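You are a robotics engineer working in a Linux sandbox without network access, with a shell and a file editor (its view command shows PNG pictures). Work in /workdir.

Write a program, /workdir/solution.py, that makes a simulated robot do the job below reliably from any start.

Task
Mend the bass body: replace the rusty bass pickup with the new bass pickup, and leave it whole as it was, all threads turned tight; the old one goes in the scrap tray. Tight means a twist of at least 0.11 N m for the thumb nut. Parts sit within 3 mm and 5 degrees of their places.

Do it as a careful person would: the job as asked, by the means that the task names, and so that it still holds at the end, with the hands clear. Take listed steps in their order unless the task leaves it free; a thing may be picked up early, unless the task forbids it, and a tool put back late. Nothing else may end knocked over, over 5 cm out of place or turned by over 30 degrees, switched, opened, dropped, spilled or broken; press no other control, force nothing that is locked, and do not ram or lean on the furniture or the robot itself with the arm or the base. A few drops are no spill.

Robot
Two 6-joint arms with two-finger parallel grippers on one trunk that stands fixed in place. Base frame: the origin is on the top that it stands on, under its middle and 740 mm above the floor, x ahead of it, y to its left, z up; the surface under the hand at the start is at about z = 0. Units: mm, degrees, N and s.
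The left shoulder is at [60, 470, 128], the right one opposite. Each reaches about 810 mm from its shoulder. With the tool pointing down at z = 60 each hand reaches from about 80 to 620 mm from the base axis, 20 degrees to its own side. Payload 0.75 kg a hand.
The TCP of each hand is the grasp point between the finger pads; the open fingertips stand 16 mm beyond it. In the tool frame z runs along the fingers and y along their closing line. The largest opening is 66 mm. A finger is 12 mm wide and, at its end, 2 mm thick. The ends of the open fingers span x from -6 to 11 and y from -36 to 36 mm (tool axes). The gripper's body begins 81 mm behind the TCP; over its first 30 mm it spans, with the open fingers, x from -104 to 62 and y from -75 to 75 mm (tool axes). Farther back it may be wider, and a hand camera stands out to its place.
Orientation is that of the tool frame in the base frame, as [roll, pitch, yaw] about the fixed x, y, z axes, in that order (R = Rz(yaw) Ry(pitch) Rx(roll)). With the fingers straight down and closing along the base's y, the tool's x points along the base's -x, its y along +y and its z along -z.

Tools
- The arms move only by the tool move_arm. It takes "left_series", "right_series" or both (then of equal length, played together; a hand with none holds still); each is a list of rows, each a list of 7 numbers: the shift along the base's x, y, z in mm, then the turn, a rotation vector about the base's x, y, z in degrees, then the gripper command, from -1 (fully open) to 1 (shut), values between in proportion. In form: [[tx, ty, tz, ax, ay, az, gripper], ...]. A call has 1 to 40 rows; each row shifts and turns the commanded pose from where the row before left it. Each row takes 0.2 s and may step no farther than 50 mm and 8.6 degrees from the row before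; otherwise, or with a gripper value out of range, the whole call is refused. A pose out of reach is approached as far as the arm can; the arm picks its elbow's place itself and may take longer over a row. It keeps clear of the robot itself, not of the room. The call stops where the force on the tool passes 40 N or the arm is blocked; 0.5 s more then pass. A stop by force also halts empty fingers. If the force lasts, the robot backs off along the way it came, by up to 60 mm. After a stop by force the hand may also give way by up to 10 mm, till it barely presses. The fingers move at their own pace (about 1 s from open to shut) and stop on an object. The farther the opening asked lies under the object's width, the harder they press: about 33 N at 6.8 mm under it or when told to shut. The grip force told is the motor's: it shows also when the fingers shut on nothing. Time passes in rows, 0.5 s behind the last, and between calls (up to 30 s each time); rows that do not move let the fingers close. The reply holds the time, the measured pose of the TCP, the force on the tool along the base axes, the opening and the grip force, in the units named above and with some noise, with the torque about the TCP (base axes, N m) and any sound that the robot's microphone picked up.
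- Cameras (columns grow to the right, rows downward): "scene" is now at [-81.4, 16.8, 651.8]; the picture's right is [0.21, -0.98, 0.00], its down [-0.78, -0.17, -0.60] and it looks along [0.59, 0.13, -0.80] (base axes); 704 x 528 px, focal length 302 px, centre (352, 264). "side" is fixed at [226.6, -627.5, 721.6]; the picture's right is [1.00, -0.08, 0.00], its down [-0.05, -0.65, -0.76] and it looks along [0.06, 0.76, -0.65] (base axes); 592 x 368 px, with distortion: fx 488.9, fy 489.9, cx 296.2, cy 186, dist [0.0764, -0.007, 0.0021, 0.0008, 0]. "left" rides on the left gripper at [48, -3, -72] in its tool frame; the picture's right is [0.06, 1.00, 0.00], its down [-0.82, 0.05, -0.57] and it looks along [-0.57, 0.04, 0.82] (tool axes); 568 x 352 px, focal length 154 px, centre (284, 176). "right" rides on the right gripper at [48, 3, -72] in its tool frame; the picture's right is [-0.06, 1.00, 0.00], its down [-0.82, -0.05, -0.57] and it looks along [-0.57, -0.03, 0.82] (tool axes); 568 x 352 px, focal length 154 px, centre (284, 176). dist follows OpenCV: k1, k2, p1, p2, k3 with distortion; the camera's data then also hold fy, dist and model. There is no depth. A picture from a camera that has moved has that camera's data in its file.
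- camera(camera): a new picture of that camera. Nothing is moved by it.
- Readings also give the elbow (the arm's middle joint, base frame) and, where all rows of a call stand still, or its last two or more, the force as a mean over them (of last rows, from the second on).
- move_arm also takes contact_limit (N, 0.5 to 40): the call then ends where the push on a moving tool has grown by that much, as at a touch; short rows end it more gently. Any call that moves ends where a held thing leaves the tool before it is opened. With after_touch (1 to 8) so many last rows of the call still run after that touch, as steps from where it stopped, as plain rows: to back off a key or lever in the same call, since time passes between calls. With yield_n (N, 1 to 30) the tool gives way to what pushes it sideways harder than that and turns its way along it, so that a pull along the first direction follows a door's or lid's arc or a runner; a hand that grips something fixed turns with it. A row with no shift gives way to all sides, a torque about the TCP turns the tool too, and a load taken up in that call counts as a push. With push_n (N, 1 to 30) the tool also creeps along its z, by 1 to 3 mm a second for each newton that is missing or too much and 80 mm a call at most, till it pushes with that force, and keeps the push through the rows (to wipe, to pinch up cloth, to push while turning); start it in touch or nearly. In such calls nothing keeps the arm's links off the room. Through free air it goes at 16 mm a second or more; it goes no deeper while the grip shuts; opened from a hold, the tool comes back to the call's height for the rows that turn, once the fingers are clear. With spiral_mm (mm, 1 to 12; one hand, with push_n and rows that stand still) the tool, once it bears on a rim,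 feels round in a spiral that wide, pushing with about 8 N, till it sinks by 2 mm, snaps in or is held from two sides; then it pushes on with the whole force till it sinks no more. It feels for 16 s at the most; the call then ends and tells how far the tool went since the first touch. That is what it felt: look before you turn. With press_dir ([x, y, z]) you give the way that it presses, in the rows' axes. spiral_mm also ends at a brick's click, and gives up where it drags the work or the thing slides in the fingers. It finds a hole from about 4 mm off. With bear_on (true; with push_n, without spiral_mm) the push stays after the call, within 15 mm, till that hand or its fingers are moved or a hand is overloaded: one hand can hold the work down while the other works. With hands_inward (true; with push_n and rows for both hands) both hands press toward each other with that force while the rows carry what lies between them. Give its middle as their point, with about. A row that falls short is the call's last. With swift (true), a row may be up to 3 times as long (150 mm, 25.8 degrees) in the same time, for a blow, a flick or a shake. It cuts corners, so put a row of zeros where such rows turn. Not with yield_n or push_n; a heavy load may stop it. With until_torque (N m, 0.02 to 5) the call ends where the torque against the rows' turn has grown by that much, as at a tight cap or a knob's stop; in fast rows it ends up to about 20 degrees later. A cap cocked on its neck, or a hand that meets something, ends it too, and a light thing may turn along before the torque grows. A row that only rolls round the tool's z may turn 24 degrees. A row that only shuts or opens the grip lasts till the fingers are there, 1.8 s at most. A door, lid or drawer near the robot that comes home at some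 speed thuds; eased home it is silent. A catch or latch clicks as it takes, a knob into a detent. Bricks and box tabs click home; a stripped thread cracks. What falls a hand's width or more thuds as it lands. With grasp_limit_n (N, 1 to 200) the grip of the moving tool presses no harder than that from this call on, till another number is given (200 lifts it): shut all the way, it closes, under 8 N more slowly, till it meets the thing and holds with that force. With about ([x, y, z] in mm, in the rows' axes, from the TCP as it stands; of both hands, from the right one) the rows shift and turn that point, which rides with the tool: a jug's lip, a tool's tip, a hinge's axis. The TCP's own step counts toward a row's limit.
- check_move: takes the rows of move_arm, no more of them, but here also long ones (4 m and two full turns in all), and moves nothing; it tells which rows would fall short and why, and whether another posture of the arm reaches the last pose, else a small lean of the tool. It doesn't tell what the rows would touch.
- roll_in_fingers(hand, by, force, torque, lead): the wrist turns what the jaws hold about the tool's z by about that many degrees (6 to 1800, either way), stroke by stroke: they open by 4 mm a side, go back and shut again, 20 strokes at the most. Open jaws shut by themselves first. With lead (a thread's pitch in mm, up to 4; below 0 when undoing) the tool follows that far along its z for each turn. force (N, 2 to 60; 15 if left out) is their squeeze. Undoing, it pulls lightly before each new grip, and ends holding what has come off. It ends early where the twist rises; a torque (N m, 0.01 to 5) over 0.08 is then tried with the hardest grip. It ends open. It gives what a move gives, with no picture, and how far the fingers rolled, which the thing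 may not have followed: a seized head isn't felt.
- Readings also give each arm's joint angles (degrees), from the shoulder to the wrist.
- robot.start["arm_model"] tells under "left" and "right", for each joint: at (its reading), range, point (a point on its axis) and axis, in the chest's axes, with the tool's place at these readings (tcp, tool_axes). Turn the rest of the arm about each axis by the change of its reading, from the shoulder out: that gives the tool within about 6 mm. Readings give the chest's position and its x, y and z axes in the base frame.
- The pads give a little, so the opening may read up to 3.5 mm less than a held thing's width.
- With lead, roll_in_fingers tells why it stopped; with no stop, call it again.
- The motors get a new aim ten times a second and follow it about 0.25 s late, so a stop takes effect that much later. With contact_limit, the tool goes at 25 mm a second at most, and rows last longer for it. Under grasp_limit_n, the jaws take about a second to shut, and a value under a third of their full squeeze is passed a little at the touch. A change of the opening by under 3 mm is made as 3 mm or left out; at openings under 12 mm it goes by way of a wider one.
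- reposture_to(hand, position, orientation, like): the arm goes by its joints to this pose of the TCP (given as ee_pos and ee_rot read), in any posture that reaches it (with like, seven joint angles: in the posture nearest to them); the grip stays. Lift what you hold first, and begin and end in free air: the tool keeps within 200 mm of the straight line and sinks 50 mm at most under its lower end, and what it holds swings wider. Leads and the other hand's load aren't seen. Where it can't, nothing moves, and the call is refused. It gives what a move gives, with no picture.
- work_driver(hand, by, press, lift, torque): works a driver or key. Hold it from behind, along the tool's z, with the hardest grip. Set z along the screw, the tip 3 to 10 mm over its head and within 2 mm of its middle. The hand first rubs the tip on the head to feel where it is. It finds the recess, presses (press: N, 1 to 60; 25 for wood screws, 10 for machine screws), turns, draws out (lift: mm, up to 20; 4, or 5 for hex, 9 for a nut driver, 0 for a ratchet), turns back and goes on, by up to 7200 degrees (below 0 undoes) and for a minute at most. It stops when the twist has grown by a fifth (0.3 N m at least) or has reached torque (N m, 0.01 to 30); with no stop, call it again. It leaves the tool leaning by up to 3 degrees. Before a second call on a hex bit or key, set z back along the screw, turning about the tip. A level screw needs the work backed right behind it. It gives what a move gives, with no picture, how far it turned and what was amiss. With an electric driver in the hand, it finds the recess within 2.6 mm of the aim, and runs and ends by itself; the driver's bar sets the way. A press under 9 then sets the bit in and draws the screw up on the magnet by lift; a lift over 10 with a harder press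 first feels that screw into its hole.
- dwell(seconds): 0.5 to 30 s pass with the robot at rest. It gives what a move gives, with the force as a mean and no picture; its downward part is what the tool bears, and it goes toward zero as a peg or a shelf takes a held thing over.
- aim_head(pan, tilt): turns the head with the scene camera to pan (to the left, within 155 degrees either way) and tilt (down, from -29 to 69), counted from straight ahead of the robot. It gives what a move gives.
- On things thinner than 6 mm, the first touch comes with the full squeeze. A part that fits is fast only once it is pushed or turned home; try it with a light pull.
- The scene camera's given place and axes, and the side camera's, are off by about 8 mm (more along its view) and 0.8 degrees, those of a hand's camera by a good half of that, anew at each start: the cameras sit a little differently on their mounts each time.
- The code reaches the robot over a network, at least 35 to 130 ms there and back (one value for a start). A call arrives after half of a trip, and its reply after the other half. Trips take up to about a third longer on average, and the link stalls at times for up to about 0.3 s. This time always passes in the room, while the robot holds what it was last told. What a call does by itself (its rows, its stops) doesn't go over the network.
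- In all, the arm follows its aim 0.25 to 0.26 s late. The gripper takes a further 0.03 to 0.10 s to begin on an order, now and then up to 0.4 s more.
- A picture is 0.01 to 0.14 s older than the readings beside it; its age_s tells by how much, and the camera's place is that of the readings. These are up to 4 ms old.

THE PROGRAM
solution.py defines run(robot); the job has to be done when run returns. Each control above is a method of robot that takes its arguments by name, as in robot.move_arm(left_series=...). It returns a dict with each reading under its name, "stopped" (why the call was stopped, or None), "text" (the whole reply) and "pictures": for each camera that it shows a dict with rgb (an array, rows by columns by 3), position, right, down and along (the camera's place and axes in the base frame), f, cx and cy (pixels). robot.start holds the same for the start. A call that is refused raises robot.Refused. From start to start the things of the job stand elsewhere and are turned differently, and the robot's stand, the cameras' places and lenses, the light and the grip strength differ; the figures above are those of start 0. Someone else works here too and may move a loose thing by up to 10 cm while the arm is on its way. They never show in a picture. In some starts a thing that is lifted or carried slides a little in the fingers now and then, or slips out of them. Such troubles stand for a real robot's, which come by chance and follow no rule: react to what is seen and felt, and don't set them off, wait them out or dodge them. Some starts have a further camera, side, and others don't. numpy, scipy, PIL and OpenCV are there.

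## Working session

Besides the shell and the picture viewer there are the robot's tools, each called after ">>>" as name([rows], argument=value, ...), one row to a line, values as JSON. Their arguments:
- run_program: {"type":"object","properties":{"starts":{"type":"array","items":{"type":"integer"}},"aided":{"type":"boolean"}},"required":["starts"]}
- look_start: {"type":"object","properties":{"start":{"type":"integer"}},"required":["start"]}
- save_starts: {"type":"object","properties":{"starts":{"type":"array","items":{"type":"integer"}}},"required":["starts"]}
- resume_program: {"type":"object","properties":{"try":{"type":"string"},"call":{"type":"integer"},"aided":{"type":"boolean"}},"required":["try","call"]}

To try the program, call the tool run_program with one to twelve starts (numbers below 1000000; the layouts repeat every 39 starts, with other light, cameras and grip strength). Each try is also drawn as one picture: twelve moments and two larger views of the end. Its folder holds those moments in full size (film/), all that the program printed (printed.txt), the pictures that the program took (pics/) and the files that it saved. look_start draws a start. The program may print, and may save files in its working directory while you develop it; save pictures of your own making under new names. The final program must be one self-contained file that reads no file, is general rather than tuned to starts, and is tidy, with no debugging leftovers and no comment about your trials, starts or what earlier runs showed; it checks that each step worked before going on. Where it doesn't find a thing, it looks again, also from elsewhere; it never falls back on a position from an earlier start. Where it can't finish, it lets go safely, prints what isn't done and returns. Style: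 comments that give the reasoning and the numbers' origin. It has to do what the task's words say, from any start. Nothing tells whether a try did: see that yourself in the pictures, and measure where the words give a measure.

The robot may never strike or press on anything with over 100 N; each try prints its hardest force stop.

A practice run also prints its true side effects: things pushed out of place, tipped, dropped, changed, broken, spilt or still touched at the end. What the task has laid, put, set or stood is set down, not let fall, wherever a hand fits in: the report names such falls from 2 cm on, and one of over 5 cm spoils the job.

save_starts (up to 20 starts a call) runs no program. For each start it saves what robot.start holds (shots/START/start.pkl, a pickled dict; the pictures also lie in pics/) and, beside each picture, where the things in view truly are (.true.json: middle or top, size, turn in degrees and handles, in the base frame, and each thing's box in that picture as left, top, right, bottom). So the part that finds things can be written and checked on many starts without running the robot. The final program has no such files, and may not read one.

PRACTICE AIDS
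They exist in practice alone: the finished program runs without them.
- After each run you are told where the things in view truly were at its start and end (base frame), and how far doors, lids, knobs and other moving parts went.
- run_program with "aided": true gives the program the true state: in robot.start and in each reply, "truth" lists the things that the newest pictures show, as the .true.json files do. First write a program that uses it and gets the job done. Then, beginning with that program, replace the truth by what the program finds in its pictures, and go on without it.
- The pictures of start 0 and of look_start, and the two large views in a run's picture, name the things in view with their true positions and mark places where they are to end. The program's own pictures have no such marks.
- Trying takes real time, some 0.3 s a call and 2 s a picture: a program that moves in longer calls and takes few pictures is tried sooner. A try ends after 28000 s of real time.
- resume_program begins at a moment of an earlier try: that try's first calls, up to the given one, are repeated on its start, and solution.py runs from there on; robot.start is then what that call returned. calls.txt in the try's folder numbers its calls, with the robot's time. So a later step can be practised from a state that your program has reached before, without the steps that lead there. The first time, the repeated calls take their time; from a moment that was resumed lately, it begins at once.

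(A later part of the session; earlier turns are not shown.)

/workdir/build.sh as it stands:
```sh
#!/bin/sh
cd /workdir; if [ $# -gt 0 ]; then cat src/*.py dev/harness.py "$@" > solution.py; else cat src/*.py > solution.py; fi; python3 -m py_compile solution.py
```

```bash
cd /workdir && mkdir -p old/src_g_tumble && cp src/* old/src_g_tumble/ && cp old/src_f/* src/ && ./build.sh && cmp solution.py old/solution_f.py && echo same && cat src/10_geom.py src/20_parts.py
```

```text
same
"""Replace the rusty pickup of a bass body, and put the body together again.

The knob, the two thumb nuts and the pickguard come off, the pickups are changed, and all goes
back in reverse. The parts have under a millimetre of play and the hands are read some
millimetres off, so every fine move is taken from what the hand's camera sees of the body.
"""
import itertools

import cv2
import numpy as np
from scipy.interpolate import CubicSpline
from scipy.spatial.transform import Rotation as Rot

inv, norm = np.linalg.inv, np.linalg.norm


class Mishap(Exception):
    """Something went amiss that another try may mend."""


class Trouble(Exception):
    """A step cannot be done."""


# --------------------------------------------------------------------------
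# Poses: 4 x 4 matrices, in mm and degrees
# --------------------------------------------------------------------------

def twist(x):
    """The pose that shifts by x[:3] and turns by the rotation vector x[3:]."""
    T = np.eye(4)
    T[:3, :3] = cv2.Rodrigues(np.radians(np.asarray(x[3:6], float)))[0]
    T[:3, 3] = x[:3]
    return T


def at(x=0.0, y=0.0, z=0.0, yaw=0.0):
    return twist([x, y, z, 0, 0, yaw])


def apart(A, B):
    """The shift and turn, in base axes, that take pose B to pose A."""
    turn = Rot.from_matrix(A[:3, :3] @ B[:3, :3].T).as_rotvec(degrees=True)
    return np.r_[A[:3, 3] - B[:3, 3], turn]


def nudged(T, x):
    """Pose T shifted, and turned about its own origin, in base axes."""
    N = twist([0, 0, 0, *x[3:]]) @ T
    N[:3, 3] = T[:3, 3] + x[:3]
    return N


def carry(T, points):
    return np.asarray(points, float) @ T[:3, :3].T + T[:3, 3]


def yaw_of(T):
    return np.degrees(np.arctan2(T[1, 0], T[0, 0]))


def level(T, z):
    """Pose T laid flat at height z."""
    return at(*T[:2, 3], z, yaw_of(T))


def aside(A, B):
    """How far two poses lie apart, as seen from above."""
    return norm(A[:2, 3] - B[:2, 3])


def wrap(angle):
    return (angle + 180) % 360 - 180


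def unit(v):
    return v / (norm(v, axis=-1, keepdims=True) + 1e-12)


DOWN = np.diag([-1.0, 1.0, -1.0, 1.0])   # fingers down, closing along y, camera toward -x


# --------------------------------------------------------------------------
# Shapes that are looked for in the pictures
# --------------------------------------------------------------------------

def rect(x, y, dx, dy):
    return np.array([[-1, -1], [1, -1], [1, 1], [-1, 1]]) * [dx / 2, dy / 2] + [x, y]


def ring(x, y, r, n=24):
    a = np.arange(n) * 2 * np.pi / n
    return np.c_[x + r * np.cos(a), y + r * np.sin(a)]


def raised(corners, z=0.0):
    return np.c_[corners, np.full(len(corners), z)]


def curve(points, n):
    """A smooth closed curve through the points, as n corners."""
    p = np.reshape(points, (-1, 2))
    p = np.vstack([p, p[:1]])
    return CubicSpline(np.linspace(0, 1, len(p)), p, bc_type="periodic")(np.arange(n) / n)


def pick(image, uv):
    """The image's values at the pixels nearest to uv."""
    col = np.clip(np.round(uv[..., 0]), 0, image.shape[1] - 1).astype(int)
    row = np.clip(np.round(uv[..., 1]), 0, image.shape[0] - 1).astype(int)
    return image[row, col]


class Prism:
    """An anticlockwise polygon drawn up from z0 to z1 and grown by `rounded` all round.

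    `step` is the mix of red, green and blue that rises across its outline going outward (zeros:
    any change; None: the prism only hides things). Without `foot`, the lower edge isn't used.
    """

    def __init__(self, corners, z0, z1, step, rounded=0.0, foot=True, hides=True, spacing=3.0, holes=()):
        self.corners = np.asarray(corners, float)
        self.z0, self.z1, self.step = z0, z1, step
        self.rounded, self.foot, self.hides, self.spacing = rounded, foot, hides, spacing
        # The distance from the polygon, in cells of half a millimetre.
        self.origin = self.corners.min(0) - 20
        cells = [np.int32(np.round((p - self.origin) * 2)) for p in (self.corners, *holes)]
        plan = np.ones(cells[0].max(0)[::-1] + 40, np.uint8)
        cv2.fillPoly(plan, cells[:1], 0)
        cv2.fillPoly(plan, cells[1:], 1)
        self.plan = cv2.distanceTransform(plan, cv2.DIST_L2, 5) / 2
        self.sides = np.roll(self.corners, -1, 0) - self.corners
        count = np.maximum(1, np.round(norm(self.sides, axis=1) / spacing)).astype(int)
        side_of = np.repeat(np.arange(len(count)), count)
        along = np.concatenate([(np.arange(n) + 0.5) / n for n in count])
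        marks = self.corners[side_of] + along[:, None] * self.sides[side_of]
        solid = self.distance(marks) < 1 - rounded
        self.marks, self.side_of = marks[solid], side_of[solid]

    def distance(self, points):
        return pick(self.plan, (points[..., :2] - self.origin) * 2) - self.rounded

    def outline(self, eye):
        """Points and tangents of the outline as seen from `eye`, which is above the prism."""
        to_eye = eye[:2] - self.corners
        facing = self.sides[:, 1] * to_eye[:, 0] - self.sides[:, 0] * to_eye[:, 1] > 0
        low = facing[self.side_of]
        keep = ~low | self.foot
        points = [np.c_[self.marks, np.where(low, self.z0, self.z1)][keep]]
        tangents = [np.c_[unit(self.sides)[self.side_of], np.zeros(len(low))][keep]]
        n = int((self.z1 - self.z0) / self.spacing)
        for i in np.flatnonzero(facing != np.roll(facing, 1)) if n else ():
            z = self.z0 + (np.arange(n) + 0.5) / n * (self.z1 - self.z0)
            points.append(np.c_[np.tile(self.corners[i], (n, 1)), z])
            tangents.append(np.tile([0, 0, -1.0 if facing[i] else 1.0], (n, 1)))
        points, tangents = np.vstack(points), np.vstack(tangents)
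        return points + self.rounded * unit(np.cross(tangents, eye - points)), tangents

    def covers(self, eye, points, margin=1.5):
        """Which points lie behind this prism, or nearly so, as seen from `eye`."""
        hidden = np.zeros(points.shape[:-1], bool)
        way = eye - points
        for z in np.linspace(self.z0, self.z1 + self.rounded, 2 + int((self.z1 - self.z0) / 3)):
            t = (z - points[..., 2]) / np.maximum(way[..., 2], 1e-3)
            near = self.distance(points + t[..., None] * way) < margin
            hidden |= near & (z > points[..., 2] + 0.5) & (t < 1)
        return hidden


class Sign:
    """A part's top, `z` above its underside, as a pattern to be searched for over a wide area.

    `tone` mixes the logarithms of red, green and blue, which makes it proof against the
    light's strength and colour. `patches` are polygons with their tone, amid a `margin` of 0.
    The pattern repeats after a turn of `period` degrees and is drawn in cells of `cell` mm.
    """

    def __init__(self, tone, z, patches, margin, period, cell):
        self.tone, self.z, self.cell = np.float32(tone), z, cell
        self.radius = norm(patches[0][0], axis=1).max()
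        half, self.patterns = int((self.radius + margin) / cell) + 1, []
        for yaw in np.arange(0, period, 7.5):
            tones, area = np.zeros((2, 8 * half + 4, 8 * half + 4), np.float32)   # four times as fine
            for corners, value in patches:
                cells = np.int32(np.round(corners @ at(yaw=yaw)[:2, :2].T * 4 / cell + 4 * half + 1.5))
                cv2.fillPoly(tones, [cells], value)
                cv2.fillPoly(area, [cells], 1)
                cv2.polylines(area, [cells], True, 1, int(8 * margin / cell) + 1)
            tones, area = (cv2.resize(a, None, fx=0.25, fy=0.25, interpolation=cv2.INTER_AREA)
                           for a in (tones, area))
            self.patterns.append((yaw, tones, area / area.sum()))

# --------------------------------------------------------------------------
# The parts. Their sizes are measured on hand-camera pictures from many sides.
# The body's frame lies on the table, midway between the pickups, y toward the
# bridge. Every other part's frame lies in the middle of its underside.
# --------------------------------------------------------------------------

DARK, BRIGHT, ANY = [1 / 3] * 3, [-1 / 3] * 3, [0, 0, 0]
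TEAL, ON_TEAL, BRASS, RED = [0.8, -0.8, 0], [-1, 0, 0], [-0.3, 0, 1], [-0.5, 1, 0]

BODY_TOP, CAVITY_FLOOR, GUARD_THICK = 40.0, 28.0, 2.5
GUARD_TOP = BODY_TOP + GUARD_THICK
CAVITIES = [(0, 40), (0, -40)]
STUDS = [(68.1, 81.1), (-72.0, -77.2)]
SHAFT = (-82.1, 73.0)
REST = (66.1, -3.0)             # the thumb rest on the pickguard, its only handle
STUD_TOP, SHAFT_TOP, PICKUP_TOP = 50.0, 56.0, 55.0
THREAD_TOP, PITCH = 47.6, 0.8   # a nut slips this far down its stud before the thread begins
POCKET = (0, -130)              # where the neck would sit; as deep as the cavities
TRAY_FLOOR = 4.0
# Parts wait on the body's flat top, the small ones 10 mm or more from its edge and from the pickguard.
KNOB_BAY, NUT_BAYS, PICKUP_BAY = (-60, 138), [(72, 135), (90, -138)], (-75, -4)

BODY_LINE = [
    -42.3, 174.4, -68.0, 165.7, -92.1, 153.2, -112.1, 135.9, -123.9, 112.6, -126.1, 85.6,
    -124.1, 59.6, -117.1, 34.5, -107.4, 12.4, -102.4, -6.4, -101.2, -27.5, -102.6, -53.4,
    -106.1, -76.6, -109.1, -94.1, -106.4, -108.0, -99.6, -119.2, -89.4, -126.3, -73.9, -120.8,
    -55.5, -118.1, -38.8, -122.0, -20.9, -119.0, 0.9, -123.5, 24.4, -125.6, 43.4, -129.3,
    57.3, -136.2, 70.0, -146.3, 83.1, -156.4, 90.9, -162.8, 94.3, -163.6, 102.2, -158.8,
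    107.8, -149.1, 111.2, -133.1, 109.0, -111.4, 105.1, -89.5, 98.7, -67.7, 92.3, -43.3,
    92.5, -15.3, 98.1, 13.6, 106.7, 40.7, 118.0, 63.7, 126.0, 85.3, 126.4, 109.2,
    120.0, 132.9, 109.3, 150.2, 95.8, 161.4, 77.7, 169.4, 53.8, 174.5, 29.7, 177.6,
    8.7, 179.0, -15.3, 178.5]
GUARD_LINE = [
    -106.6, 56.2, -103.9, 42.8, -101.2, 29.3, -97.6, 16.2, -93.4, 3.1, -90.1, -10.4,
    -89.1, -24.3, -90.1, -38.1, -91.4, -51.8, -91.4, -65.4, -90.3, -79.0, -87.3, -92.3,
    -77.0, -101.5, -63.3, -102.8, -49.8, -101.8, -37.0, -96.9, -23.6, -94.3, -9.9, -94.5,
    3.9, -94.3, 17.6, -94.5, 31.1, -95.8, 39.2, -106.8, 50.4, -115.3, 63.3, -120.6,
    77.2, -117.9, 84.0, -104.7, 86.0, -91.0, 86.8, -77.2, 85.8, -63.5, 83.5, -49.9,
    81.4, -36.4, 80.6, -22.8, 81.2, -9.2, 82.5, 4.2, 84.0, 17.6, 85.2, 31.2,
    86.4, 44.9, 88.2, 58.5, 88.3, 72.3, 84.1, 85.1, 75.2, 94.0, 63.9, 99.7,
    50.6, 101.7, 36.8, 100.6, 23.4, 97.8, 9.9, 95.3, -3.6, 94.6, -16.9, 95.9,
    -30.2, 98.2, -43.8, 100.5, -57.6, 101.4, -70.9, 100.0, -83.7, 96.3, -95.6, 90.1,
    -103.8, 81.5, -107.5, 69.7]


def dot(corners, z, step):
    """A flat mark that hides nothing."""
    return Prism(corners, z, z, step, hides=False)


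WINDOWS = [rect(*c, 76, 36) for c in CAVITIES]
BODY = [Prism(curve(BODY_LINE, 200), 5.8, 34.4, TEAL, rounded=5.6, spacing=9, holes=[rect(*POCKET, 71, 73)]),
        Prism(rect(0, 142.4, 71.7, 50), 41.5, 42.1, ON_TEAL),                   # bridge plate
        Prism(rect(0, 165, 72, 6), 42, 55, None),                               # its back wall
        Prism(rect(0, 134, 68, 12), 42, 51, None),                              # its saddles
        Prism(ring(-88.1, 127.0, 7.7, 6), 42, 42, ON_TEAL),                     # jack
        dot(ring(-88.1, 127.0, 2.9, 10), 42, DARK)] + [dot(rect(*c, 93.6, 35.6), BODY_TOP, DARK) for c in CAVITIES]
GUARD = [Prism(curve(GUARD_LINE, 224), GUARD_THICK, GUARD_THICK, ON_TEAL, spacing=9, holes=WINDOWS),
         Prism(rect(*REST, 11, 54.7), 3.4, 16.4, DARK)] + [dot(w, GUARD_THICK, DARK) for w in WINDOWS]
PICKUP = [Prism(rect(0, 0, 70.2, 30.2), 2, 23.8, DARK, rounded=2, foot=False),  # cover
          Prism(rect(0, 0, 92, 34), 0, 11.3, DARK)]                             # flange
POLES = [dot(ring(x, 0, 4.85, 10), 26.9, BRIGHT) for x in (-27, -9, 9, 27)]
NUT = [Prism(ring(0, 0, 9.55), 0.3, 10.5, BRASS), dot(ring(0, 0, 2.5, 10), 11, [0.5, 0.5, 0])]
KNOB = [Prism(ring(0, 0, 10.5), 0.4, 18.4, ANY), dot(ring(0, 0, 10.2), 18.4, ANY)]
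TRAY = [Prism(rect(0, 0, 108, 128), 1, 24, RED, spacing=6, hides=False)]

GREY = [1 / 3] * 3
BASS_SIGN, BARE_SIGN = (Sign([-1, 1.5, -0.5], 35, [(curve(BODY_LINE, 80), 1), *patches], 25, 360, 6) for patches in (
    [(curve(GUARD_LINE, 80), 0.2)], [(rect(*place, 80, 40), 0) for place in (*CAVITIES, (0, 142))]))
GUARD_SIGN = Sign(GREY, GUARD_THICK, [(curve(GUARD_LINE, 80), 1), (rect(*REST, 11, 55), -1)]
                  + [(w, 0) for w in WINDOWS], 15, 360, 4)
TRAY_SIGN = Sign([1, -1, 0], 18, [(rect(0, 0, 110, 130), 1)], 20, 180, 4)
NEW_SIGN = Sign(GREY, 26.5, [(rect(0, 0, 74, 34), -1)] + [(p.corners, 0.3) for p in POLES], 2, 180, 2)
OLD_SIGN = Sign([0, 2, -2], 26, [(rect(0, 0, 68, 28), 1)], 10, 180, 2)
NUT_SIGN = Sign([0.5, 0.5, -1], 9, [(ring(0, 0, 10), 1)], 6, 1, 1.5)
KNOB_SIGN = Sign([1, -1, 0], 19, [(ring(0, 0, 10.5), 1)], 6, 1, 1.5)

# Straight edges of one finger in the tool frame, y counted from the jaw's face;
# the other finger is its mirror image. The last figure is the number of marks.
FINGER_EDGES = [
    (18.52, 24.40, -35.32, 8.69, 2.82, 14.34, 16), (4.95, -0.14, 15.96, -1.74, -0.22, 15.59, 6),
    (-2.34, 0.07, 13.59, -25.03, 6.33, -49.11, 16), (6.87, 5.14, -28.67, 9.39, 6.16, -41.05, 6),
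    (9.67, 6.18, -42.96, 16.88, 7.14, -50.70, 6), (15.18, 7.55, -55.65, 4.17, 7.45, -55.64, 6)]
FINGER_SHADE = [(6.5, 0, 16.5), (-3.4, 0, 16), (-26, 6.6, -52), (-26, 8, -70), (22, 60, -62),
                (23, 60, -42), (23, 30, -42), (18.5, 24.4, -35.3)]
TIP = 16.0                      # the fingertips beyond the TCP
WIDEST = 66.0


class Thing:
    """A part, with its pose in the frame of what bears it: the table (None), a part or an arm.

    The fingertips take it at `hold`, in its own frame, and the jaws then read `width`.
    A `seated` part is at its `seat` on the body; any other may have been moved since it was seen.
    While it is off, it waits at its `bay`: a support and a pose on that.
    """

    def __init__(self, name, prisms, sign, hold=None, width=0.0, seat=None, bay=None):
        self.name, self.prisms, self.sign, self.hold, self.width = name, prisms, sign, hold, width
        self.seat, self.bay = seat, bay
        self.height = max(p.z1 + p.rounded for p in prisms)
        self.round = len(sign.patterns) == 1
        self.on, self.local, self.seated = None, None, False
        self.false_leads = []       # places where it seemed to be, but not on a closer look
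        self.misfits = 0            # how often it wouldn't go in
        self.fallen = False         # it has slipped out of the fingers, and may lean on something
        self.slant = 0.0            # how far the hand must lean sideways to get at it

    @property
    def pose(self):
        return self.local if self.on is None else self.on.pose @ self.local

    def put(self, pose, on, seated=False):
        self.on, self.seated = on, seated
        self.local = pose if on is None else inv(on.pose) @ pose
```

```bash
cd /workdir && cat src/30_vision.py src/40_arm.py
```

```text
# --------------------------------------------------------------------------
# Seeing: outlines of known shapes are fitted to the edges in a picture
# --------------------------------------------------------------------------

class Picture:
    def __init__(self, data):
        self.rgb = np.asarray(data["rgb"], np.float32)
        self.f, self.centre = data["f"], np.array([data["cx"], data["cy"]]) - 0.5
        self.pose = at(*data["position"])
        axes = np.array([data["right"], data["down"], data["along"]]).T
        self.pose[:3, :3] = Rot.from_matrix(axes).as_matrix()
        self.masked = np.zeros(self.rgb.shape[:2], np.uint8)
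        self.sure = False       # the bass in it has told the camera's pose
        self.amiss = False      # the bass should show in it, and doesn't

    def project(self, points):
        p = carry(inv(self.pose), points)
        return p[..., :2] / np.maximum(p[..., 2:], 0.5) * self.f + self.centre

    def shows(self, uv):
        size = np.array(self.masked.shape[::-1])
        return (uv > 3).all(-1) & (uv < size - 4).all(-1) & (pick(self.masked, uv) == 0)

    def mask(self, corners, margin):
        """Leave a polygon, and `margin` pixels round it, out of all that is looked for."""
        uv = [self.project(corners).round().astype(np.int32)]
        cv2.polylines(cv2.fillPoly(self.masked, uv, 1), uv, True, 1, 2 * margin)

    def marks(self, points, tangents):
        """Where outline points fall in the picture, and which way is outward there."""
        uv = self.project(points)
        along = unit(self.project(points + 0.05 * tangents) - uv)
        return uv, along[..., ::-1] * [-1, 1]

    def edges(self, uv, outward, steps, reach):
        """How far outward of each mark its edge lies (px), and how strong that edge is."""
        s = np.arange(-reach - 1.5, reach + 1.51, 0.5)
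        profile = 0
        for aside in (-1, 0, 1):
            grid = (uv + aside * outward[:, ::-1] * [1, -1])[:, None] + s[:, None] * outward[:, None]
            profile = profile + cv2.remap(self.rgb, grid.astype(np.float32), None, cv2.INTER_CUBIC,
                                          borderMode=cv2.BORDER_REPLICATE) / 3
        slope = (profile[:, 4:] + profile[:, 3:-1] - profile[:, 1:-3] - profile[:, :-4]) / 2
        rise = rises(slope, steps[:, None])
        before, here, after, s = rise[:, :-2], rise[:, 1:-1], rise[:, 2:], s[3:-3]
        merit = np.sqrt(np.maximum(here, 0)) * ((here >= before) & (here > after))
        best = np.arange(len(uv)), (merit * np.exp(-0.5 * (s / reach) ** 2)).argmax(1)
        a, b, c, found = before[best], here[best], after[best], merit[best] > 0
        return s[best[1]] + found * 0.25 * (a - c) / np.minimum(a - 2 * b + c, -1e-6), b * found

    def fit(self, outline, pivot, sigma, reaches):
        """The motion of an outline about `pivot` that lays it on the picture's edges.

        `outline(motion)` gives the points, tangents and steps in view after a motion; `sigma` says
        how far each of the six parts of the motion may be expected to go. Returns the motion and,
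        for each mark, whether it then lies on an edge.
        """
        x, hits, back = np.zeros(6), np.zeros(0, bool), inv(pivot)
        stiff = 1 / np.maximum(sigma, 1e-3) ** 2
        for reach in reaches:
            motion = pivot @ twist(x) @ back
            points, tangents, steps = outline(motion)
            if len(points) < 6:
                return motion, np.zeros(0, bool)
            uv, outward = self.marks(points, tangents)
            offset, strength = self.edges(uv, outward, steps, reach)
            local = carry(back @ inv(motion), points)
            # Grain makes edges of up to some 6 levels; from 25 on an edge is sure.
            trust = np.clip((strength - 6) / 19, 0, 1)

            def miss(x):
                return ((self.project(carry(pivot @ twist(x), local)) - uv) * outward).sum(1) - offset

            slopes = np.array([(miss(x + 0.01 * e) - miss(x)) * 100 for e in np.eye(6)]).T
            for scale in np.array([0.8, 0.5, 0.3, 0.25]) * reach:
                r = miss(x)
                w = trust / (1 + (r / scale) ** 2) ** 2 / (0.15 * reach) ** 2
                x = x - np.linalg.solve(slopes.T * w @ slopes + np.diag(stiff),
                                        slopes.T @ (w * r) + stiff * x)
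            hits = (np.abs(miss(x)) < 0.9) & (strength > 9)
        return pivot @ twist(x) @ back, hits

    def outline(self, things, others, motion):
        """The marks of `things` after `motion` that neither they nor `others` hide."""
        solids = [(t, p, motion @ t.pose) for t in things for p in t.prisms]
        screens = solids + [(t, p, t.pose) for t in others if t not in things for p in t.prisms]
        screens = [(t, p, inv(T)) for t, p, T in screens if p.hides]
        eye, found = self.pose[:3, 3], []
        for thing, prism, T in solids:
            if prism.step is None:
                continue
            points, tangents = prism.outline(carry(inv(T), eye))
            points, tangents = carry(T, points), tangents @ T[:3, :3].T
            seen = self.shows(self.project(points))
            for owner, screen, back in screens:
                if screen is not prism and seen.any():
                    seen &= ~screen.covers(carry(back, eye), carry(back, points))
            found.append(np.c_[points, tangents, np.tile(prism.step, (len(seen), 1))][seen])
        return np.hsplit(np.vstack(found), 3)

    def fit_things(self, things, others, pivot, sigma, reaches):
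        return self.fit(lambda motion: self.outline(things, others, motion), pivot, sigma, reaches)

    def merits(self, points, tangents, steps, blur):
        """A rough measure of how well each of many sets of marks lies on edges."""
        soft = cv2.GaussianBlur(self.rgb, (0, 0), blur)
        uv, outward = self.marks(points, tangents)
        rise = rises(pick(soft, uv + 1.5 * blur * outward) - pick(soft, uv - 1.5 * blur * outward), steps)
        return (np.clip(rise, -50, 50) * self.shows(uv)).mean(-1)

    def tumble(self, thing, others):
        """The pose, tilted or not, in which a thing fits best near its own: random tries that close in."""
        points, tangents, steps = self.outline([thing], others, np.eye(4))
        origin, best, dice = thing.pose[:3, 3], np.zeros((1, 6)), np.random.default_rng(0)
        for blur, spread in zip((5, 4, 3, 2, 1.5), 0.5 ** np.arange(5)) if len(points) > 30 else ():
            tries = dice.normal(dice.choice(best, 3000), spread * np.repeat([thing.sign.radius / 4, 12], 3))
            tries[:, 2] = np.clip(origin[2] + tries[:, 2], 0, PICKUP_TOP) - origin[2]
            turns = Rot.from_rotvec(tries[:, 3:], degrees=True).inv().as_matrix()
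            moved = (points - origin) @ turns + origin + tries[:, None, :3]
            best = tries[np.argsort(-self.merits(moved, tangents @ turns, steps, blur))[:20]]
        return nudged(thing.pose, best[0])

    def from_above(self, centre, z, half, cell):
        """The plane at height z around `centre`: its points, their colours and which are seen."""
        ticks = np.arange(-half, half + cell, cell)
        x, y = np.meshgrid(centre[0] + ticks, centre[1] + ticks)
        points = np.dstack([x, y, np.full_like(x, z)])
        uv = self.project(points)
        return points, cv2.remap(self.rgb, uv.astype(np.float32), None, cv2.INTER_LINEAR), self.shows(uv)

    def search(self, sign, centre, floor, half, screens=()):
        """The four likeliest poses of a part that lies on `floor` near `centre`, with their scores."""
        points, colours, seen = self.from_above(centre, floor + sign.z, half + sign.radius, sign.cell)
        for thing in screens:
            back = inv(thing.pose)
            for prism in thing.prisms:
                if prism.hides:
                    seen &= ~prism.covers(carry(back, self.pose[:3, 3]), carry(back, points), 3)
        seen = np.float32(seen)
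        tones, scores = np.log(colours + 10) @ sign.tone * seen, []
        for _, pattern, area in sign.patterns:
            sums = [cv2.filter2D(image, -1, kernel * area, borderType=cv2.BORDER_CONSTANT) for image, kernel in (
                (seen, 1), (seen, pattern), (seen, pattern ** 2), (tones, 1), (tones ** 2, 1), (tones, pattern))]
            p, pp, t, tt, pt = sums[1:] / np.maximum(sums[0], 0.01)
            # The correlation over what is seen. It is damped where little is seen, and where the
            # tone varies by less than light and shade make it.
            spreads = (np.abs(pp - p * p) + 0.02) * (np.abs(tt - t * t) + 0.15 ** 2)
            scores.append((pt - p * t) / np.sqrt(spreads) * np.clip(sums[0] / 0.6, 0, 1))
        best, turn, found = np.max(scores, 0), np.argmax(scores, 0), []
        for _ in range(4):
            cell = np.unravel_index(best.argmax(), best.shape)
            found.append((best[cell], at(*points[cell][:2], floor, sign.patterns[turn[cell]][0])))
            best[norm(points - points[cell], axis=2) < sign.radius] = -1
        return found


def rises(change, steps):
    return np.where(np.any(steps, -1), (change * steps).sum(-1), np.sqrt((change ** 2).mean(-1)))


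def share(hits):
    return hits.mean() if len(hits) else 0.0


def find_mount(picture, tool, gap):
    """Where a hand's camera sits in the tool frame, by the fingers in its picture; None if unsure.

    The mount is off by up to a centimetre, which is several times the play of the parts.
    """
    points, tangents = [], []
    for side, (*ends, n) in itertools.product((1, -1), FINGER_EDGES):
        a, b = (np.reshape(ends, (2, 3)) + [0, gap / 2, 0]) * [1, side, 1]
        points.append(np.linspace(a, b, n))
        tangents.append(np.tile(unit(b - a) * side, (n, 1)))
    points, tangents = carry(tool, np.vstack(points)), np.vstack(tangents) @ tool[:3, :3].T
    steps, shift = np.tile(DARK, (len(points), 1)), np.zeros(3)
    for pitch, n, blur in ((2.5, 6, 4.0), (1.0, 3, 2.0), (0.4, 2, 1.0)):
        shifts = shift + pitch * np.array(list(itertools.product(range(-n, n + 1), repeat=3)))
        shift = shifts[picture.merits(points + shifts[:, None], tangents, steps, blur).argmax()]
    # A black shape looks 0.3 px thinner than it is, as the brightness scale isn't linear.
    to_eye = picture.pose[:3, 3] - points - shift
    points = points + shift + (0.3 / picture.f * (to_eye @ picture.pose[:3, 2])[:, None]
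                               * unit(np.cross(tangents, to_eye)))
    motion, hits = picture.fit(lambda M: (carry(M, points), tangents @ M[:3, :3].T, steps),
                               picture.pose, [3, 3, 3, 0.4, 0.4, 0.4], (4, 3, 2, 2))
    return inv(motion @ at(*shift) @ tool) @ picture.pose if share(hits) > 0.8 else None


# --------------------------------------------------------------------------
# An arm: what it reads, where it truly is, and how to bring it somewhere
# --------------------------------------------------------------------------

JOINTS = [0, 1, 3, 4, 5, 6]     # the third of the seven listed joints doesn't move
# Measured by stepping the arm to and fro, in degrees from shoulder to wrist: how far a joint's
# aim must lead before friction lets it go. Each joint also wanders by about WANDER.
STICK = np.array([0.15, 0.7, 0.3, 0.05, 0.08, 0.1])
WANDER = 0.2
GIVE = np.array([0.19] * 3 + [0.8] * 3)   # degrees a joint yields to 1 N m
DROOP = 4.5                               # degrees the shoulder sinks for each metre of reach
SHOULDER, ELBOW, ROLL = 1, 2, 5


class Arm:
    def __init__(self, cell, name):
        self.cell, self.name = cell, name
        start = cell.robot.start
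        model, chest = start["arm_model"][name], at(*start["chest position"])
        chest[:3, :3] = np.transpose(start["chest axes"])
        self.q0, self.limits = np.array(model["at"])[JOINTS], np.array(model["range"])[JOINTS]
        self.points = carry(chest, np.array(model["point"])[JOINTS])
        self.axes = unit(np.array(model["axis"])[JOINTS] @ chest[:3, :3].T)
        tool = at(*model["tcp"])
        tool[:3, :3] = Rot.from_matrix(np.transpose(model["tool_axes"])).as_matrix()
        self.tool0 = chest @ tool
        self.shoulder = self.points[1]
        self.offsets = np.zeros(6)      # true joint angles minus read ones
        self.rest_error = np.zeros(6)   # what the last picture showed beyond these offsets
        self.sag = np.zeros(6)          # a joint's aim minus its angle, friction aside
        self.side = np.zeros(6)         # the way that each joint last went
        self.fresh = True               # the sag is yet to be learnt
        self.adrift = False             # the robot has changed the aim, which it doesn't report
        self.opening, self.mount, self.has_looked = WIDEST, None, False
        self.take(start)
        self.handed = np.sign(self.slopes[5, ROLL])
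        self.aim = DOWN.copy()          # the commanded pose, which the rows step on from
        self.aim[:3, 3] = self.read[:3, 3]

    def forward(self, q):
        """The tool's pose at these joint angles, and its change per degree of each joint."""
        T, axes, points = np.eye(4), [], []
        for axis, point, angle in zip(self.axes, self.points, q - self.q0):
            axes.append(T[:3, :3] @ axis)
            points.append(carry(T, point))
            turn = twist([0, 0, 0, *(axis * angle)])
            turn[:3, 3] = point - turn[:3, :3] @ point
            T = T @ turn
        T = T @ self.tool0
        return T, np.vstack([np.radians(np.cross(axes, T[:3, 3] - points)).T, np.transpose(axes)])

    def inverse(self, pose, q):
        for _ in range(40):
            T, slopes = self.forward(q)
            step = np.linalg.solve(slopes.T @ slopes + 1e-3 * np.eye(6), slopes.T @ apart(pose, T))
            q = q + step / max(1.0, np.abs(step).max() / 15)
            q[:ROLL] = np.clip(q[:ROLL], *self.limits[:ROLL].T)
            if np.abs(step).max() < 1e-3:
                break
        q[ROLL] = wrap(q[ROLL])
        return q

    def take(self, reply):
        """Take in the readings of a reply."""
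        self.read = at(*reply[self.name + "_ee_pos"])
        self.read[:3, :3] = Rot.from_euler("xyz", reply[self.name + "_ee_rot"], degrees=True).as_matrix()
        # The pose is read more finely than the joint angles are.
        self.q = self.inverse(self.read, np.array(reply[self.name + "_joint angles"])[JOINTS])
        self.gap = reply[self.name + "_finger_gap"]
        self.force = np.array(reply[self.name + "_ft_force"])
        self.torque = np.array(reply[self.name + "_wrist_torque"])
        self.reckon()

    def reckon(self):
        self.modelled, self.slopes = self.forward(self.q + self.offsets)
        self.pose = nudged(self.modelled, self.rest_error)

    def joints_for(self, target):
        """The joint readings at which the tool truly is at `target`."""
        return self.inverse(nudged(target, -self.rest_error), self.q + self.offsets) - self.offsets

    def reaches(self, target):
        """A nearly straight arm can't correct its height, and one folded to 152 degrees meets itself."""
        q = self.joints_for(target)
        miss = apart(nudged(self.forward(q + self.offsets)[0], self.rest_error), target)
        return norm(miss) < 0.5 and 22 < q[ELBOW] < 150 and abs(q[ROLL]) < 170

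    def leaned(self, target, axis=None):
        """`target`, with the fingers leaning out or in about their tips as far as the reach needs."""
        away = (target[:3, 3] - self.shoulder) * [1, 1, 0]
        best = np.cross(unit(away), [0, 0, 1 if norm(away) > 350 else -1])
        axis = best if axis is None else axis * np.sign(axis @ best)
        for lean in range(0, 46, 3):
            pose = nudged(target @ at(z=TIP), np.r_[0, 0, 0, lean * axis]) @ at(z=-TIP)
            if self.reaches(pose):
                return pose
        return target

    def play(self, path, **options):
        """Play a row for each aim in `path`; returns whether a stop that `options` ask for ended it."""
        grip = float(np.clip(1 - 2 * self.opening / WIDEST, -1, 1))
        for first in range(0, len(path), 40):
            aims = [self.aim] + path[first:first + 40]
            rows = [[*map(float, apart(b, a)), grip] for a, b in zip(aims, aims[1:])]
            reply = self.cell.call("move_arm", **{self.name + "_series": rows}, **options)
            self.aim = aims[-1]
            if reply["stopped"]:        # the robot then aims the arm so that it stays where it is
                self.aim, self.adrift = self.aim_for(self.q, 0), True
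            thing = self.load
            if thing and self.gap < 0.7 * thing.width:
                self.cell.lose(thing)
                raise Mishap(f"the {thing.name} slipped out of the fingers")
            if reply["stopped"]:
                if not options:
                    raise Mishap(f"the {self.name} arm {reply['stopped']}")
                return True
        return False

    def aim_for(self, q, side, torques=0):
        """The aim at which the joints, each coming from its `side`, read q and exert these torques."""
        lead = self.sag + STICK * side + GIVE * torques
        lead[SHOULDER] += DROOP * (np.degrees(self.forward(q)[1][2, SHOULDER]) / 1000 + 0.4)
        return self.forward(q + lead)[0]

    def line(self, start, end, pace):
        """Aims along a straight line, `pace` mm apart, with the wrist kept off its roll stops."""
        roll = self.inverse(end, self.q)[ROLL] - self.inverse(start, self.q)[ROLL]
        roll *= np.sign(self.slopes[3:, ROLL] @ self.pose[:3, 2])
        way = apart(end @ at(yaw=-roll), start)
        turn = norm(way[3:] + roll * start[:3, 2])
        n = int(max(norm(way[:3]) / pace, turn / min(7.5, pace / 2))) + 1
        return [nudged(start, way * s) @ at(yaw=roll * s) for s in np.arange(1, n + 1) / n]

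    def move(self, q, side, pace, **options):
        """Bring the joints to the readings q in free air, each from its `side`, and learn their sag."""
        if self.aim_at(self.aim_for(q, side), pace, **options):
            return True
        if self.adrift:
            self.aim, self.adrift = self.aim_for(self.q, side), np.abs(q - self.q).max() > 1
        elif not self.touches:
            # Once the sag is known, half of a miss is taken up; the other half is as likely the wander.
            self.sag = np.clip(self.sag + (1 if self.fresh else 0.5) * (q - self.q), -5, 5)
        self.side, self.fresh = side, False
        return False

    def go(self, target, pace=25.0, **options):
        if not self.reaches(target):
            raise Mishap(f"the {self.name} arm doesn't reach {target[:3, 3].round()}")
        q = self.joints_for(target)
        side = np.where(np.abs(q - self.q) > WANDER, np.sign(q - self.q), self.side)
        return self.move(q, side, pace, **options)

    def rise_to(self, height, pace=8.0):
        """Lift the fingertips, or the underside of what they hold, to within 4 mm of this height or above."""
        target = self.leaned(at(z=height - self.lowest) @ self.pose)
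        for _ in range(5):
            if self.lowest > height - 4:
                return
            self.go(target, pace)
        raise Mishap(f"the {self.name} hand doesn't rise")

    def aim_at(self, aim, pace=2.0, **options):
        return self.play(self.line(self.aim, aim, pace) + [aim] * 2, **options)

    def dip(self, depth):
        """Lower the tool by the shoulder alone, which keeps it steadiest sideways."""
        q = self.inverse(self.aim, self.q)
        q[SHOULDER] += -depth / self.slopes[2, SHOULDER] + STICK[SHOULDER] * (1 - self.side[SHOULDER])
        self.side[SHOULDER] = 1
        self.aim_at(self.forward(q)[0])

    def touch_down(self, drop):
        """Dip by `drop`, and on until something bears the tool."""
        self.dip(drop)
        for _ in range(8):
            before = self.tips
            if self.touches:
                return
            self.dip(2)
            if self.force[2] > 6 and self.tips > before - 1:
                return
        raise Mishap(f"the {self.name} hand finds no ground")

    def before_dip(self, target, depth):
        """The pose from which a dip of `depth` ends at `target`."""
        return nudged(target, self.slopes[:, SHOULDER] * depth / self.slopes[2, SHOULDER])

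    def bear(self, force):
        """Press straight down with this force (pull, below 0); a free tool goes about 1 mm for 1 N."""
        torques = -force * np.degrees(self.slopes[2]) / 1000
        self.side = np.sign(torques.round(1))
        self.aim_at(self.aim_for(self.q, self.side, torques), 3)

    def comes_up(self):
        """Whether what the jaws hold follows a pull of 8 N. From 13 N on, the whole bass would."""
        start = self.tips
        for pull in (2, 4, 5, 6, 8, 10):
            self.bear(-pull)
            if self.force[2] < -8:
                break
            if self.tips > start + 5:
                return True
        self.bear(0)
        return False

    def feel(self):
        """Let the robot feel round for the hole; 3 mm is twice what the hand misses its aim by."""
        if not self.play([self.aim] * 3, push_n=6, spiral_mm=3, press_dir=[0, 0, -1]):
            # A search that runs out leaves the aim up to 15 mm aside; a stop at a touch brings it back.
            self.aim_at(at(z=-8) @ self.aim, contact_limit=1)
            self.aim, self.adrift = self.aim_for(self.q, 0), True

    @property
    def wound(self):
        """The wrist's roll, counted anticlockwise as seen from above (the arms are mirror images)."""
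        return self.q[ROLL] * self.handed

    def wound_to(self, wound, pose, grip):
        """A round thing's pose, turned so that the wrist is wound so far when it holds it by `grip`."""
        return pose @ at(yaw=wound - self.joints_for(pose @ grip)[ROLL] * self.handed)

    def wind(self, to, pace=22.0, **options):
        """Turn the wrist alone until it is wound so far."""
        return self.roll(to - self.wound, pace, **options)

    def roll(self, by, pace=22.0, **options):
        n = int(abs(by) / pace) + 1
        path = [self.aim @ at(yaw=-by * s) for s in np.arange(1, n + 1) / n]
        return self.play(path + path[-1:], **options)

    def settle(self, target, sideways=1.0, upward=1.5, lean=2.0, turn=1.5, about=TIP, slack=0.0):
        """Edge the tool to within these bounds of `target`, taken at `about` mm along the fingers.

        The shoulder sticks the most, so it is left where it is, at the cost of a little lean.
        Where a dip follows, the tool may be `slack` higher or lower along the dip's way.
        """
        weight = 1 / np.array([sideways, sideways, upward, lean, lean, turn])
        for _ in range(12):
            slopes = self.slopes.copy()
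            slopes[:3] += np.radians(np.cross(slopes[3:].T, self.pose[:3, 2] * about)).T
            error = apart(target @ at(z=about), self.pose @ at(z=about))
            error -= slopes[:, SHOULDER] / slopes[2, SHOULDER] * np.clip(error[2], -slack, slack)
            if max(map(norm, np.split(error * weight, [2, 3, 5]))) < 1 or self.touches:
                return
            free = np.arange(6) != SHOULDER
            step = np.zeros(6)
            step[free] = np.linalg.lstsq(slopes[:, free] * weight[:, None], error * weight, rcond=None)[0]
            if np.abs((error - slopes @ step) * weight).max() > 0.7:
                step = np.linalg.solve(slopes, error)
            side = np.where(np.abs(step) > 0.04, np.sign(step), self.side) * (step != 0)
            self.move(self.q + step, side, 4)

    def jaws(self, opening):
        rows = 3 + int(abs(self.gap - opening) / 12)    # 66 mm take a second, and start late
        self.opening = opening
        self.play([self.aim] * rows)

    @property
    def load(self):
        return next((thing for thing in self.cell.things if thing.on is self), None)

    @property
    def touches(self):
        """Whether the tool bears on something. Friction reads up to 5 N upward, and twice that sideways."""
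        return self.force[2] > 10 or norm(self.force) > 20

    @property
    def tips(self):
        """The fingertips' height."""
        return (self.pose @ at(z=TIP))[2, 3]

    @property
    def lowest(self):
        return self.load.pose[2, 3] if self.load else self.tips

    def picture(self):
        picture = self.cell.picture(self.name)
        picture.pose = self.pose @ self.mount
        for side in (1, -1):
            picture.mask(carry(self.pose, (np.array(FINGER_SHADE) + [0, self.gap / 2, 0]) * [1, side, 1]), 2)
        return picture
```

```bash
cd /workdir && cat src/50_cell.py
```

```text
# --------------------------------------------------------------------------
# The cell: where the arms and the things are, as far as the pictures tell
# --------------------------------------------------------------------------

LIKELY = 0.42       # true parts score 0.5 to 0.9 in a hand's picture, and from 0.4 in the head's coarse one


class Cell:
    def __init__(self, robot):
        self.robot, self.heard = robot, ""
        self.body = body = Thing("bass body", BODY, BASS_SIGN)
        self.tray = Thing("scrap tray", TRAY, TRAY_SIGN)
        # The fingertips stay 2 to 5 mm above whatever a part stands on or in.
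        self.guard = Thing("pickguard", GUARD, GUARD_SIGN, at(*REST, 5, 90), 11, at(z=BODY_TOP))
        self.knob = Thing("volume knob", KNOB, KNOB_SIGN, at(z=5), 20,
                          at(*SHAFT, GUARD_TOP), (body, at(*KNOB_BAY, BODY_TOP)))
        self.nuts = [Thing("thumb nut", NUT, NUT_SIGN, at(z=4), 17, at(*stud, GUARD_TOP), (body, at(*bay, BODY_TOP)))
                     for stud, bay in zip(STUDS, NUT_BAYS)]
        self.old = Thing("rusty pickup", PICKUP, OLD_SIGN, at(z=16), 33)
        self.good = Thing("sound pickup", PICKUP + POLES, NEW_SIGN, at(z=16), 33)
        self.new = Thing("new pickup", PICKUP + POLES, NEW_SIGN, at(z=16), 33,
                         bay=(body, at(*PICKUP_BAY, BODY_TOP, 90)))
        self.all = [body, self.tray, self.guard, self.knob, *self.nuts, self.old, self.good, self.new]
        self.arms = self.left, self.right = Arm(self, "left"), Arm(self, "right")
        # The variances of both arms' joint offsets (degrees), and of the body's x, y and yaw.
        self.doubt = np.diag(np.r_[[1.2, 1, 1.5, 3, 2, 4] * 2, 12, 12, 4] ** 2.0)

    @property
    def things(self):
        """The things that have been found."""
        return [thing for thing in self.all if thing.local is not None]

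    @property
    def body_sign(self):
        return BARE_SIGN if self.guard in self.things and not self.guard.seated else BASS_SIGN

    def call(self, control, **arguments):
        try:
            reply = getattr(self.robot, control)(**arguments)
        except self.robot.Refused as refusal:
            raise Mishap(f"{control} was refused: {refusal}") from refusal
        self.heard += " ".join(line for line in reply["text"].splitlines() if line.startswith("heard"))
        for arm in self.arms:
            arm.take(reply)
        return reply

    def picture(self, camera):
        return Picture(self.robot.camera(camera=camera)["pictures"][camera])

    def overview(self, xy):
        """Turn the head toward a place on the table, and take its picture."""
        eye = self.robot.start["pictures"]["scene"]["position"]
        x, y = np.subtract(xy, eye[:2])
        pan, tilt = np.degrees([np.arctan2(y, x), np.arctan2(eye[2], np.hypot(x, y))])
        self.call("aim_head", pan=float(pan), tilt=float(min(tilt, 66)))
        return self.picture("scene")

    def other(self, arm):
        return self.arms[arm is self.left]

    def ground(self, pose):
        """What lies under a pose, and its height there."""
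        def within(thing, xy, size):
            return (np.abs(carry(inv(thing.pose), pose[:3, 3])[:2] - xy) < np.divide(size, 2)).all()

        def over(thing):
            return thing.prisms[0].distance(carry(inv(thing.pose), pose[:3, 3])) <= 0

        if within(self.body, POCKET, (60, 62)):
            return self.body, CAVITY_FLOOR
        if not (self.old.seated or self.new.seated) and within(self.body, self.old.seat[:2, 3], (76, 18)):
            return self.body, CAVITY_FLOOR
        if over(self.body):
            return self.body, GUARD_TOP if self.guard.seated and over(self.guard) else BODY_TOP
        if self.tray in self.things and within(self.tray, (0, 0), (104, 124)):
            return self.tray, TRAY_FLOOR
        return None, 0.0

    def seat_of(self, thing):
        return self.body.pose @ thing.seat

    def seat(self, thing, height=None):
        """Note that a part is in its seat; a nut may stand at any height on its stud."""
        thing.put(level(self.seat_of(thing), height or thing.seat[2, 3]), self.body, True)

    def lose(self, thing):
        """Note that a part has left the fingers: it has stayed in its seat, or else fallen straight down."""
        if thing.seated:
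            self.seat(thing, np.clip(thing.pose[2, 3], thing.seat[2, 3], thing.seat[2, 3] + 5))
        else:
            support, height = self.ground(thing.pose)
            thing.put(level(thing.pose, height), support)
            thing.fallen = True
            if thing is self.old:
                thing.false_leads = [self.seat_of(thing)] * int(aside(thing.pose, self.seat_of(thing)) > 50)

    def look(self, arm):
        """Take a picture with a hand's camera, and learn from the bass in it where that hand is."""
        picture, away = arm.picture(), aside(arm.pose, self.body.pose)
        if away > 240:      # from so far, too little of the bass shows to be trusted
            return picture
        fixed = [self.body] + [thing for thing in self.things if thing.seated and thing.on is self.body]

        def fit(sigma, reaches):
            # A true fit lays 0.6 to 0.95 of the marks on edges. A held pickguard shades the body and
            # lends it false edges.
            hand = picture.pose @ inv(arm.mount)
            motion, hits = picture.fit_things(fixed, self.things, hand, sigma, reaches)
            picture.sure = share(hits) > (0.72 if arm.load is self.guard else 0.55) and hits.sum() > 50
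            if picture.sure:
                self.learn(arm, inv(motion) @ hand)
            return hits

        hits = fit([3, 3, 3, 1, 1, 1], (6, 4, 2, 2)) if arm.has_looked else np.zeros(200)
        if not picture.sure and len(hits) > 100 and share(hits) < (0.35 if arm.load else 0.55):
            # Much of the bass should show and doesn't: it has been moved, or the hand is read far off.
            rough = [8, 8, 8, 3, 3, 4], (20, 14, 9, 6, 4, 2, 2)
            if arm.has_looked:
                self.doubt[12:, 12:] += np.diag([20, 20, 5]) ** 2
            fit(*rough)
            if not picture.sure:
                pose = picture.search(self.body_sign, self.body.pose[:2, 3], 0, 130)[0][1]
                picture.pose = self.body.pose @ inv(pose) @ picture.pose
                fit(*rough)
            picture.amiss = not picture.sure and share(hits) < 0.35
        picture.pose = arm.pose @ arm.mount
        return picture

    def learn(self, arm, seen):
        """Share out how far a hand is seen from where it was reckoned (a Kalman filter).

        The joint offsets explain a hand's error to about 1.5 mm and 0.4 degrees. What is left
        over is kept too, since it holds as long as the hand stays nearby.
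        """
        on_body, first = inv(self.body.pose) @ seen, 6 * self.arms.index(arm)
        x, y = np.radians(seen[:2, 3] - self.body.pose[:2, 3])
        H = np.zeros((6, 15))
        H[:, first:first + 6] = arm.slopes
        H[[0, 1, 0, 1, 5], [12, 13, 14, 14, 14]] = -1, -1, y, -x, -1
        self.doubt += np.diag(np.r_[[0.02] * 12, 1, 1, 0.3] ** 2)     # the body slides as it is worked on
        gain = self.doubt @ H.T @ inv(H @ self.doubt @ H.T + np.diag([1.5, 1.5, 2, 0.5, 0.5, 0.3]) ** 2)
        change = gain @ apart(seen, arm.modelled)
        self.doubt -= gain @ H @ self.doubt
        self.body.local = nudged(self.body.pose, [*change[12:14], 0, 0, 0, change[14]])
        for each, part in zip(self.arms, (change[:6], change[6:12])):
            each.offsets += part
            each.reckon()
        arm.rest_error, arm.has_looked = apart(self.body.pose @ on_body, arm.modelled), True
        arm.reckon()

    def refit(self, thing, picture, least=0.55):
        """Correct a thing's pose by its outline; the share of it that fits, or 0 and no change."""
        reaches = 8, 5, 3, 2, 2
        if thing is self.old:
            return self.match_rust(picture)
        if thing.on in self.arms:
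            # Between the jaws it can only slide, and swing about their closing line.
            pivot = thing.on.pose @ at(z=TIP)
            sigma = [0.7, 0.3, 3, 0, 0, 0] if thing.round else [4, 0.5, 3, 1, 5, 0.7]
        elif thing is self.tray:
            pivot, sigma, reaches, least = thing.pose, [10, 10, 3, 1, 1, 5], (22, 14, *reaches), 0.7
        else:
            # Small round parts tell nothing of their depth. For the others, height and tilt take up
            # the camera's error.
            pivot = thing.pose
            sigma = [4, 4, 0.3, 0, 0, 0] if thing.round else [5, 5, 3, 1.5, 1.5, 5]
        motion, hits = picture.fit_things([thing], self.things, pivot, sigma, reaches)
        pose = motion @ thing.pose
        if share(hits) < least or hits.sum() < 13 or abs(pose[2, 3] - thing.pose[2, 3]) > 12 or self.taken(thing, pose):
            return 0.0
        thing.put(pose, thing.on, thing.seated)
        return share(hits)

    def match_rust(self, picture):
        """Correct the loose rusty pickup's place by its colour; the score, or 0 and no change.

        Its outline is faint against the tray, and after a fall it may lie on any side. It is counted
        as low as it can be, so that the jaws get it whether it has sunk into its cavity or not.
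        """
        old, floor = self.old, self.ground(self.old.pose)[1]
        score, pose = self.search(old, picture, old.pose[:2, 3], floor, 12)[0]
        if score < LIKELY:
            return 0.0
        pose = pose @ at(yaw=180 * (abs(yaw_of(inv(old.pose) @ pose)) > 90))
        support = self.ground(pose)[0]
        old.put(level(pose, CAVITY_FLOOR + 1 if support is self.body else 0), support)
        return score + 0.1

    def search(self, thing, picture, centre, floor, half):
        if thing is self.old:       # brass and bare wood look much like rust
            for nut in self.nuts:
                picture.mask(carry(nut.pose, raised(ring(0, 0, 11), 6)), 5)
            picture.mask(carry(self.body.pose, raised(rect(*POCKET, 66, 80), BODY_TOP)), 5)
            if any(aside(lead, self.seat_of(thing)) < 25 for lead in thing.false_leads):
                picture.mask(carry(self.seat_of(thing), raised(rect(0, 0, 94, 36), BODY_TOP - CAVITY_FLOOR)), 5)
        return picture.search(thing.sign, centre, floor, half, [arm.load for arm in self.arms if arm.load])

    def taken(self, thing, pose):
        """Whether another of the small parts is known to be at this place."""
        small = [part for part in (self.knob, *self.nuts, self.old, self.good, self.new) if part.on not in self.arms]
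        return thing in small and any(
            other.prisms[0].distance(carry(inv(other.pose), pose[:3, 3])) < min(thing.sign.radius - 2, 14)
            for other in small if other is not thing and other in self.things)

    def candidates(self, thing, picture, centre, half, least=LIKELY):
        """Poses in which `thing` may lie within `half` of `centre`, the likeliest first."""
        found = []
        for floor in (0.0,) if thing is self.tray else (0.0, CAVITY_FLOOR, BODY_TOP):
            for score, pose in self.search(thing, picture, centre, floor, half):
                support, height = self.ground(pose)
                height *= support is not thing
                if score > least and abs(height - floor) < 5 and not self.taken(thing, pose):
                    found.append((score - self.distrust(thing, pose), level(pose, height)))
        return [pose for _, pose in sorted(found, key=lambda item: -item[0])]

    def distrust(self, thing, pose):
        return 0.15 * sum(aside(pose, lead) < 15 for lead in thing.false_leads)

    def spot(self, thing, picture, place):
        """Search a hand's picture for a loose thing near a place, and take the pose that fits best."""
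        last = thing.pose if thing in self.things else None
        poses = self.candidates(thing, picture, place[:2, 3], 130)[:3]
        if thing is self.tray:      # with its far half hidden, its sides are easily mixed up
            poses += [pose @ at(yaw=90) for pose in poses[:1]]
        if thing is self.new:       # its pattern nearly repeats from pole to pole
            poses += [pose @ at(x=x) for pose in poses[:1] for x in (-18, 18)]
        fits = [(0.5, thing.on, thing.local)]
        for pose in poses + [last] * (last is not None):
            thing.put(pose, None if thing is self.tray else self.ground(pose)[0])
            fit = self.refit(thing, picture) - self.distrust(thing, thing.pose)
            # Of fits that are nearly as good, the one near its last place wins.
            stayed = last is not None and aside(thing.pose, last) < 15
            fits.append((fit + 0.15 * stayed, thing.on, thing.local))
        for pose in poses[:1] + [place] if thing.fallen and thing in (self.guard, self.new) else ():
            thing.put(pose, self.ground(pose)[0])
            for _ in range(2):
                thing.put(picture.tumble(thing, self.things), thing.on)
            # With so much freedom, half of the outline fits nearly anywhere.
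            if thing.pose[2, 2] > np.cos(np.radians(40)):
                fit = self.refit(thing, picture, 0.72) - self.distrust(thing, thing.pose)
                fits.append((fit, thing.on, thing.local))
        fit, thing.on, thing.local = max(fits, key=lambda item: item[0])
        return fit > 0.5
```

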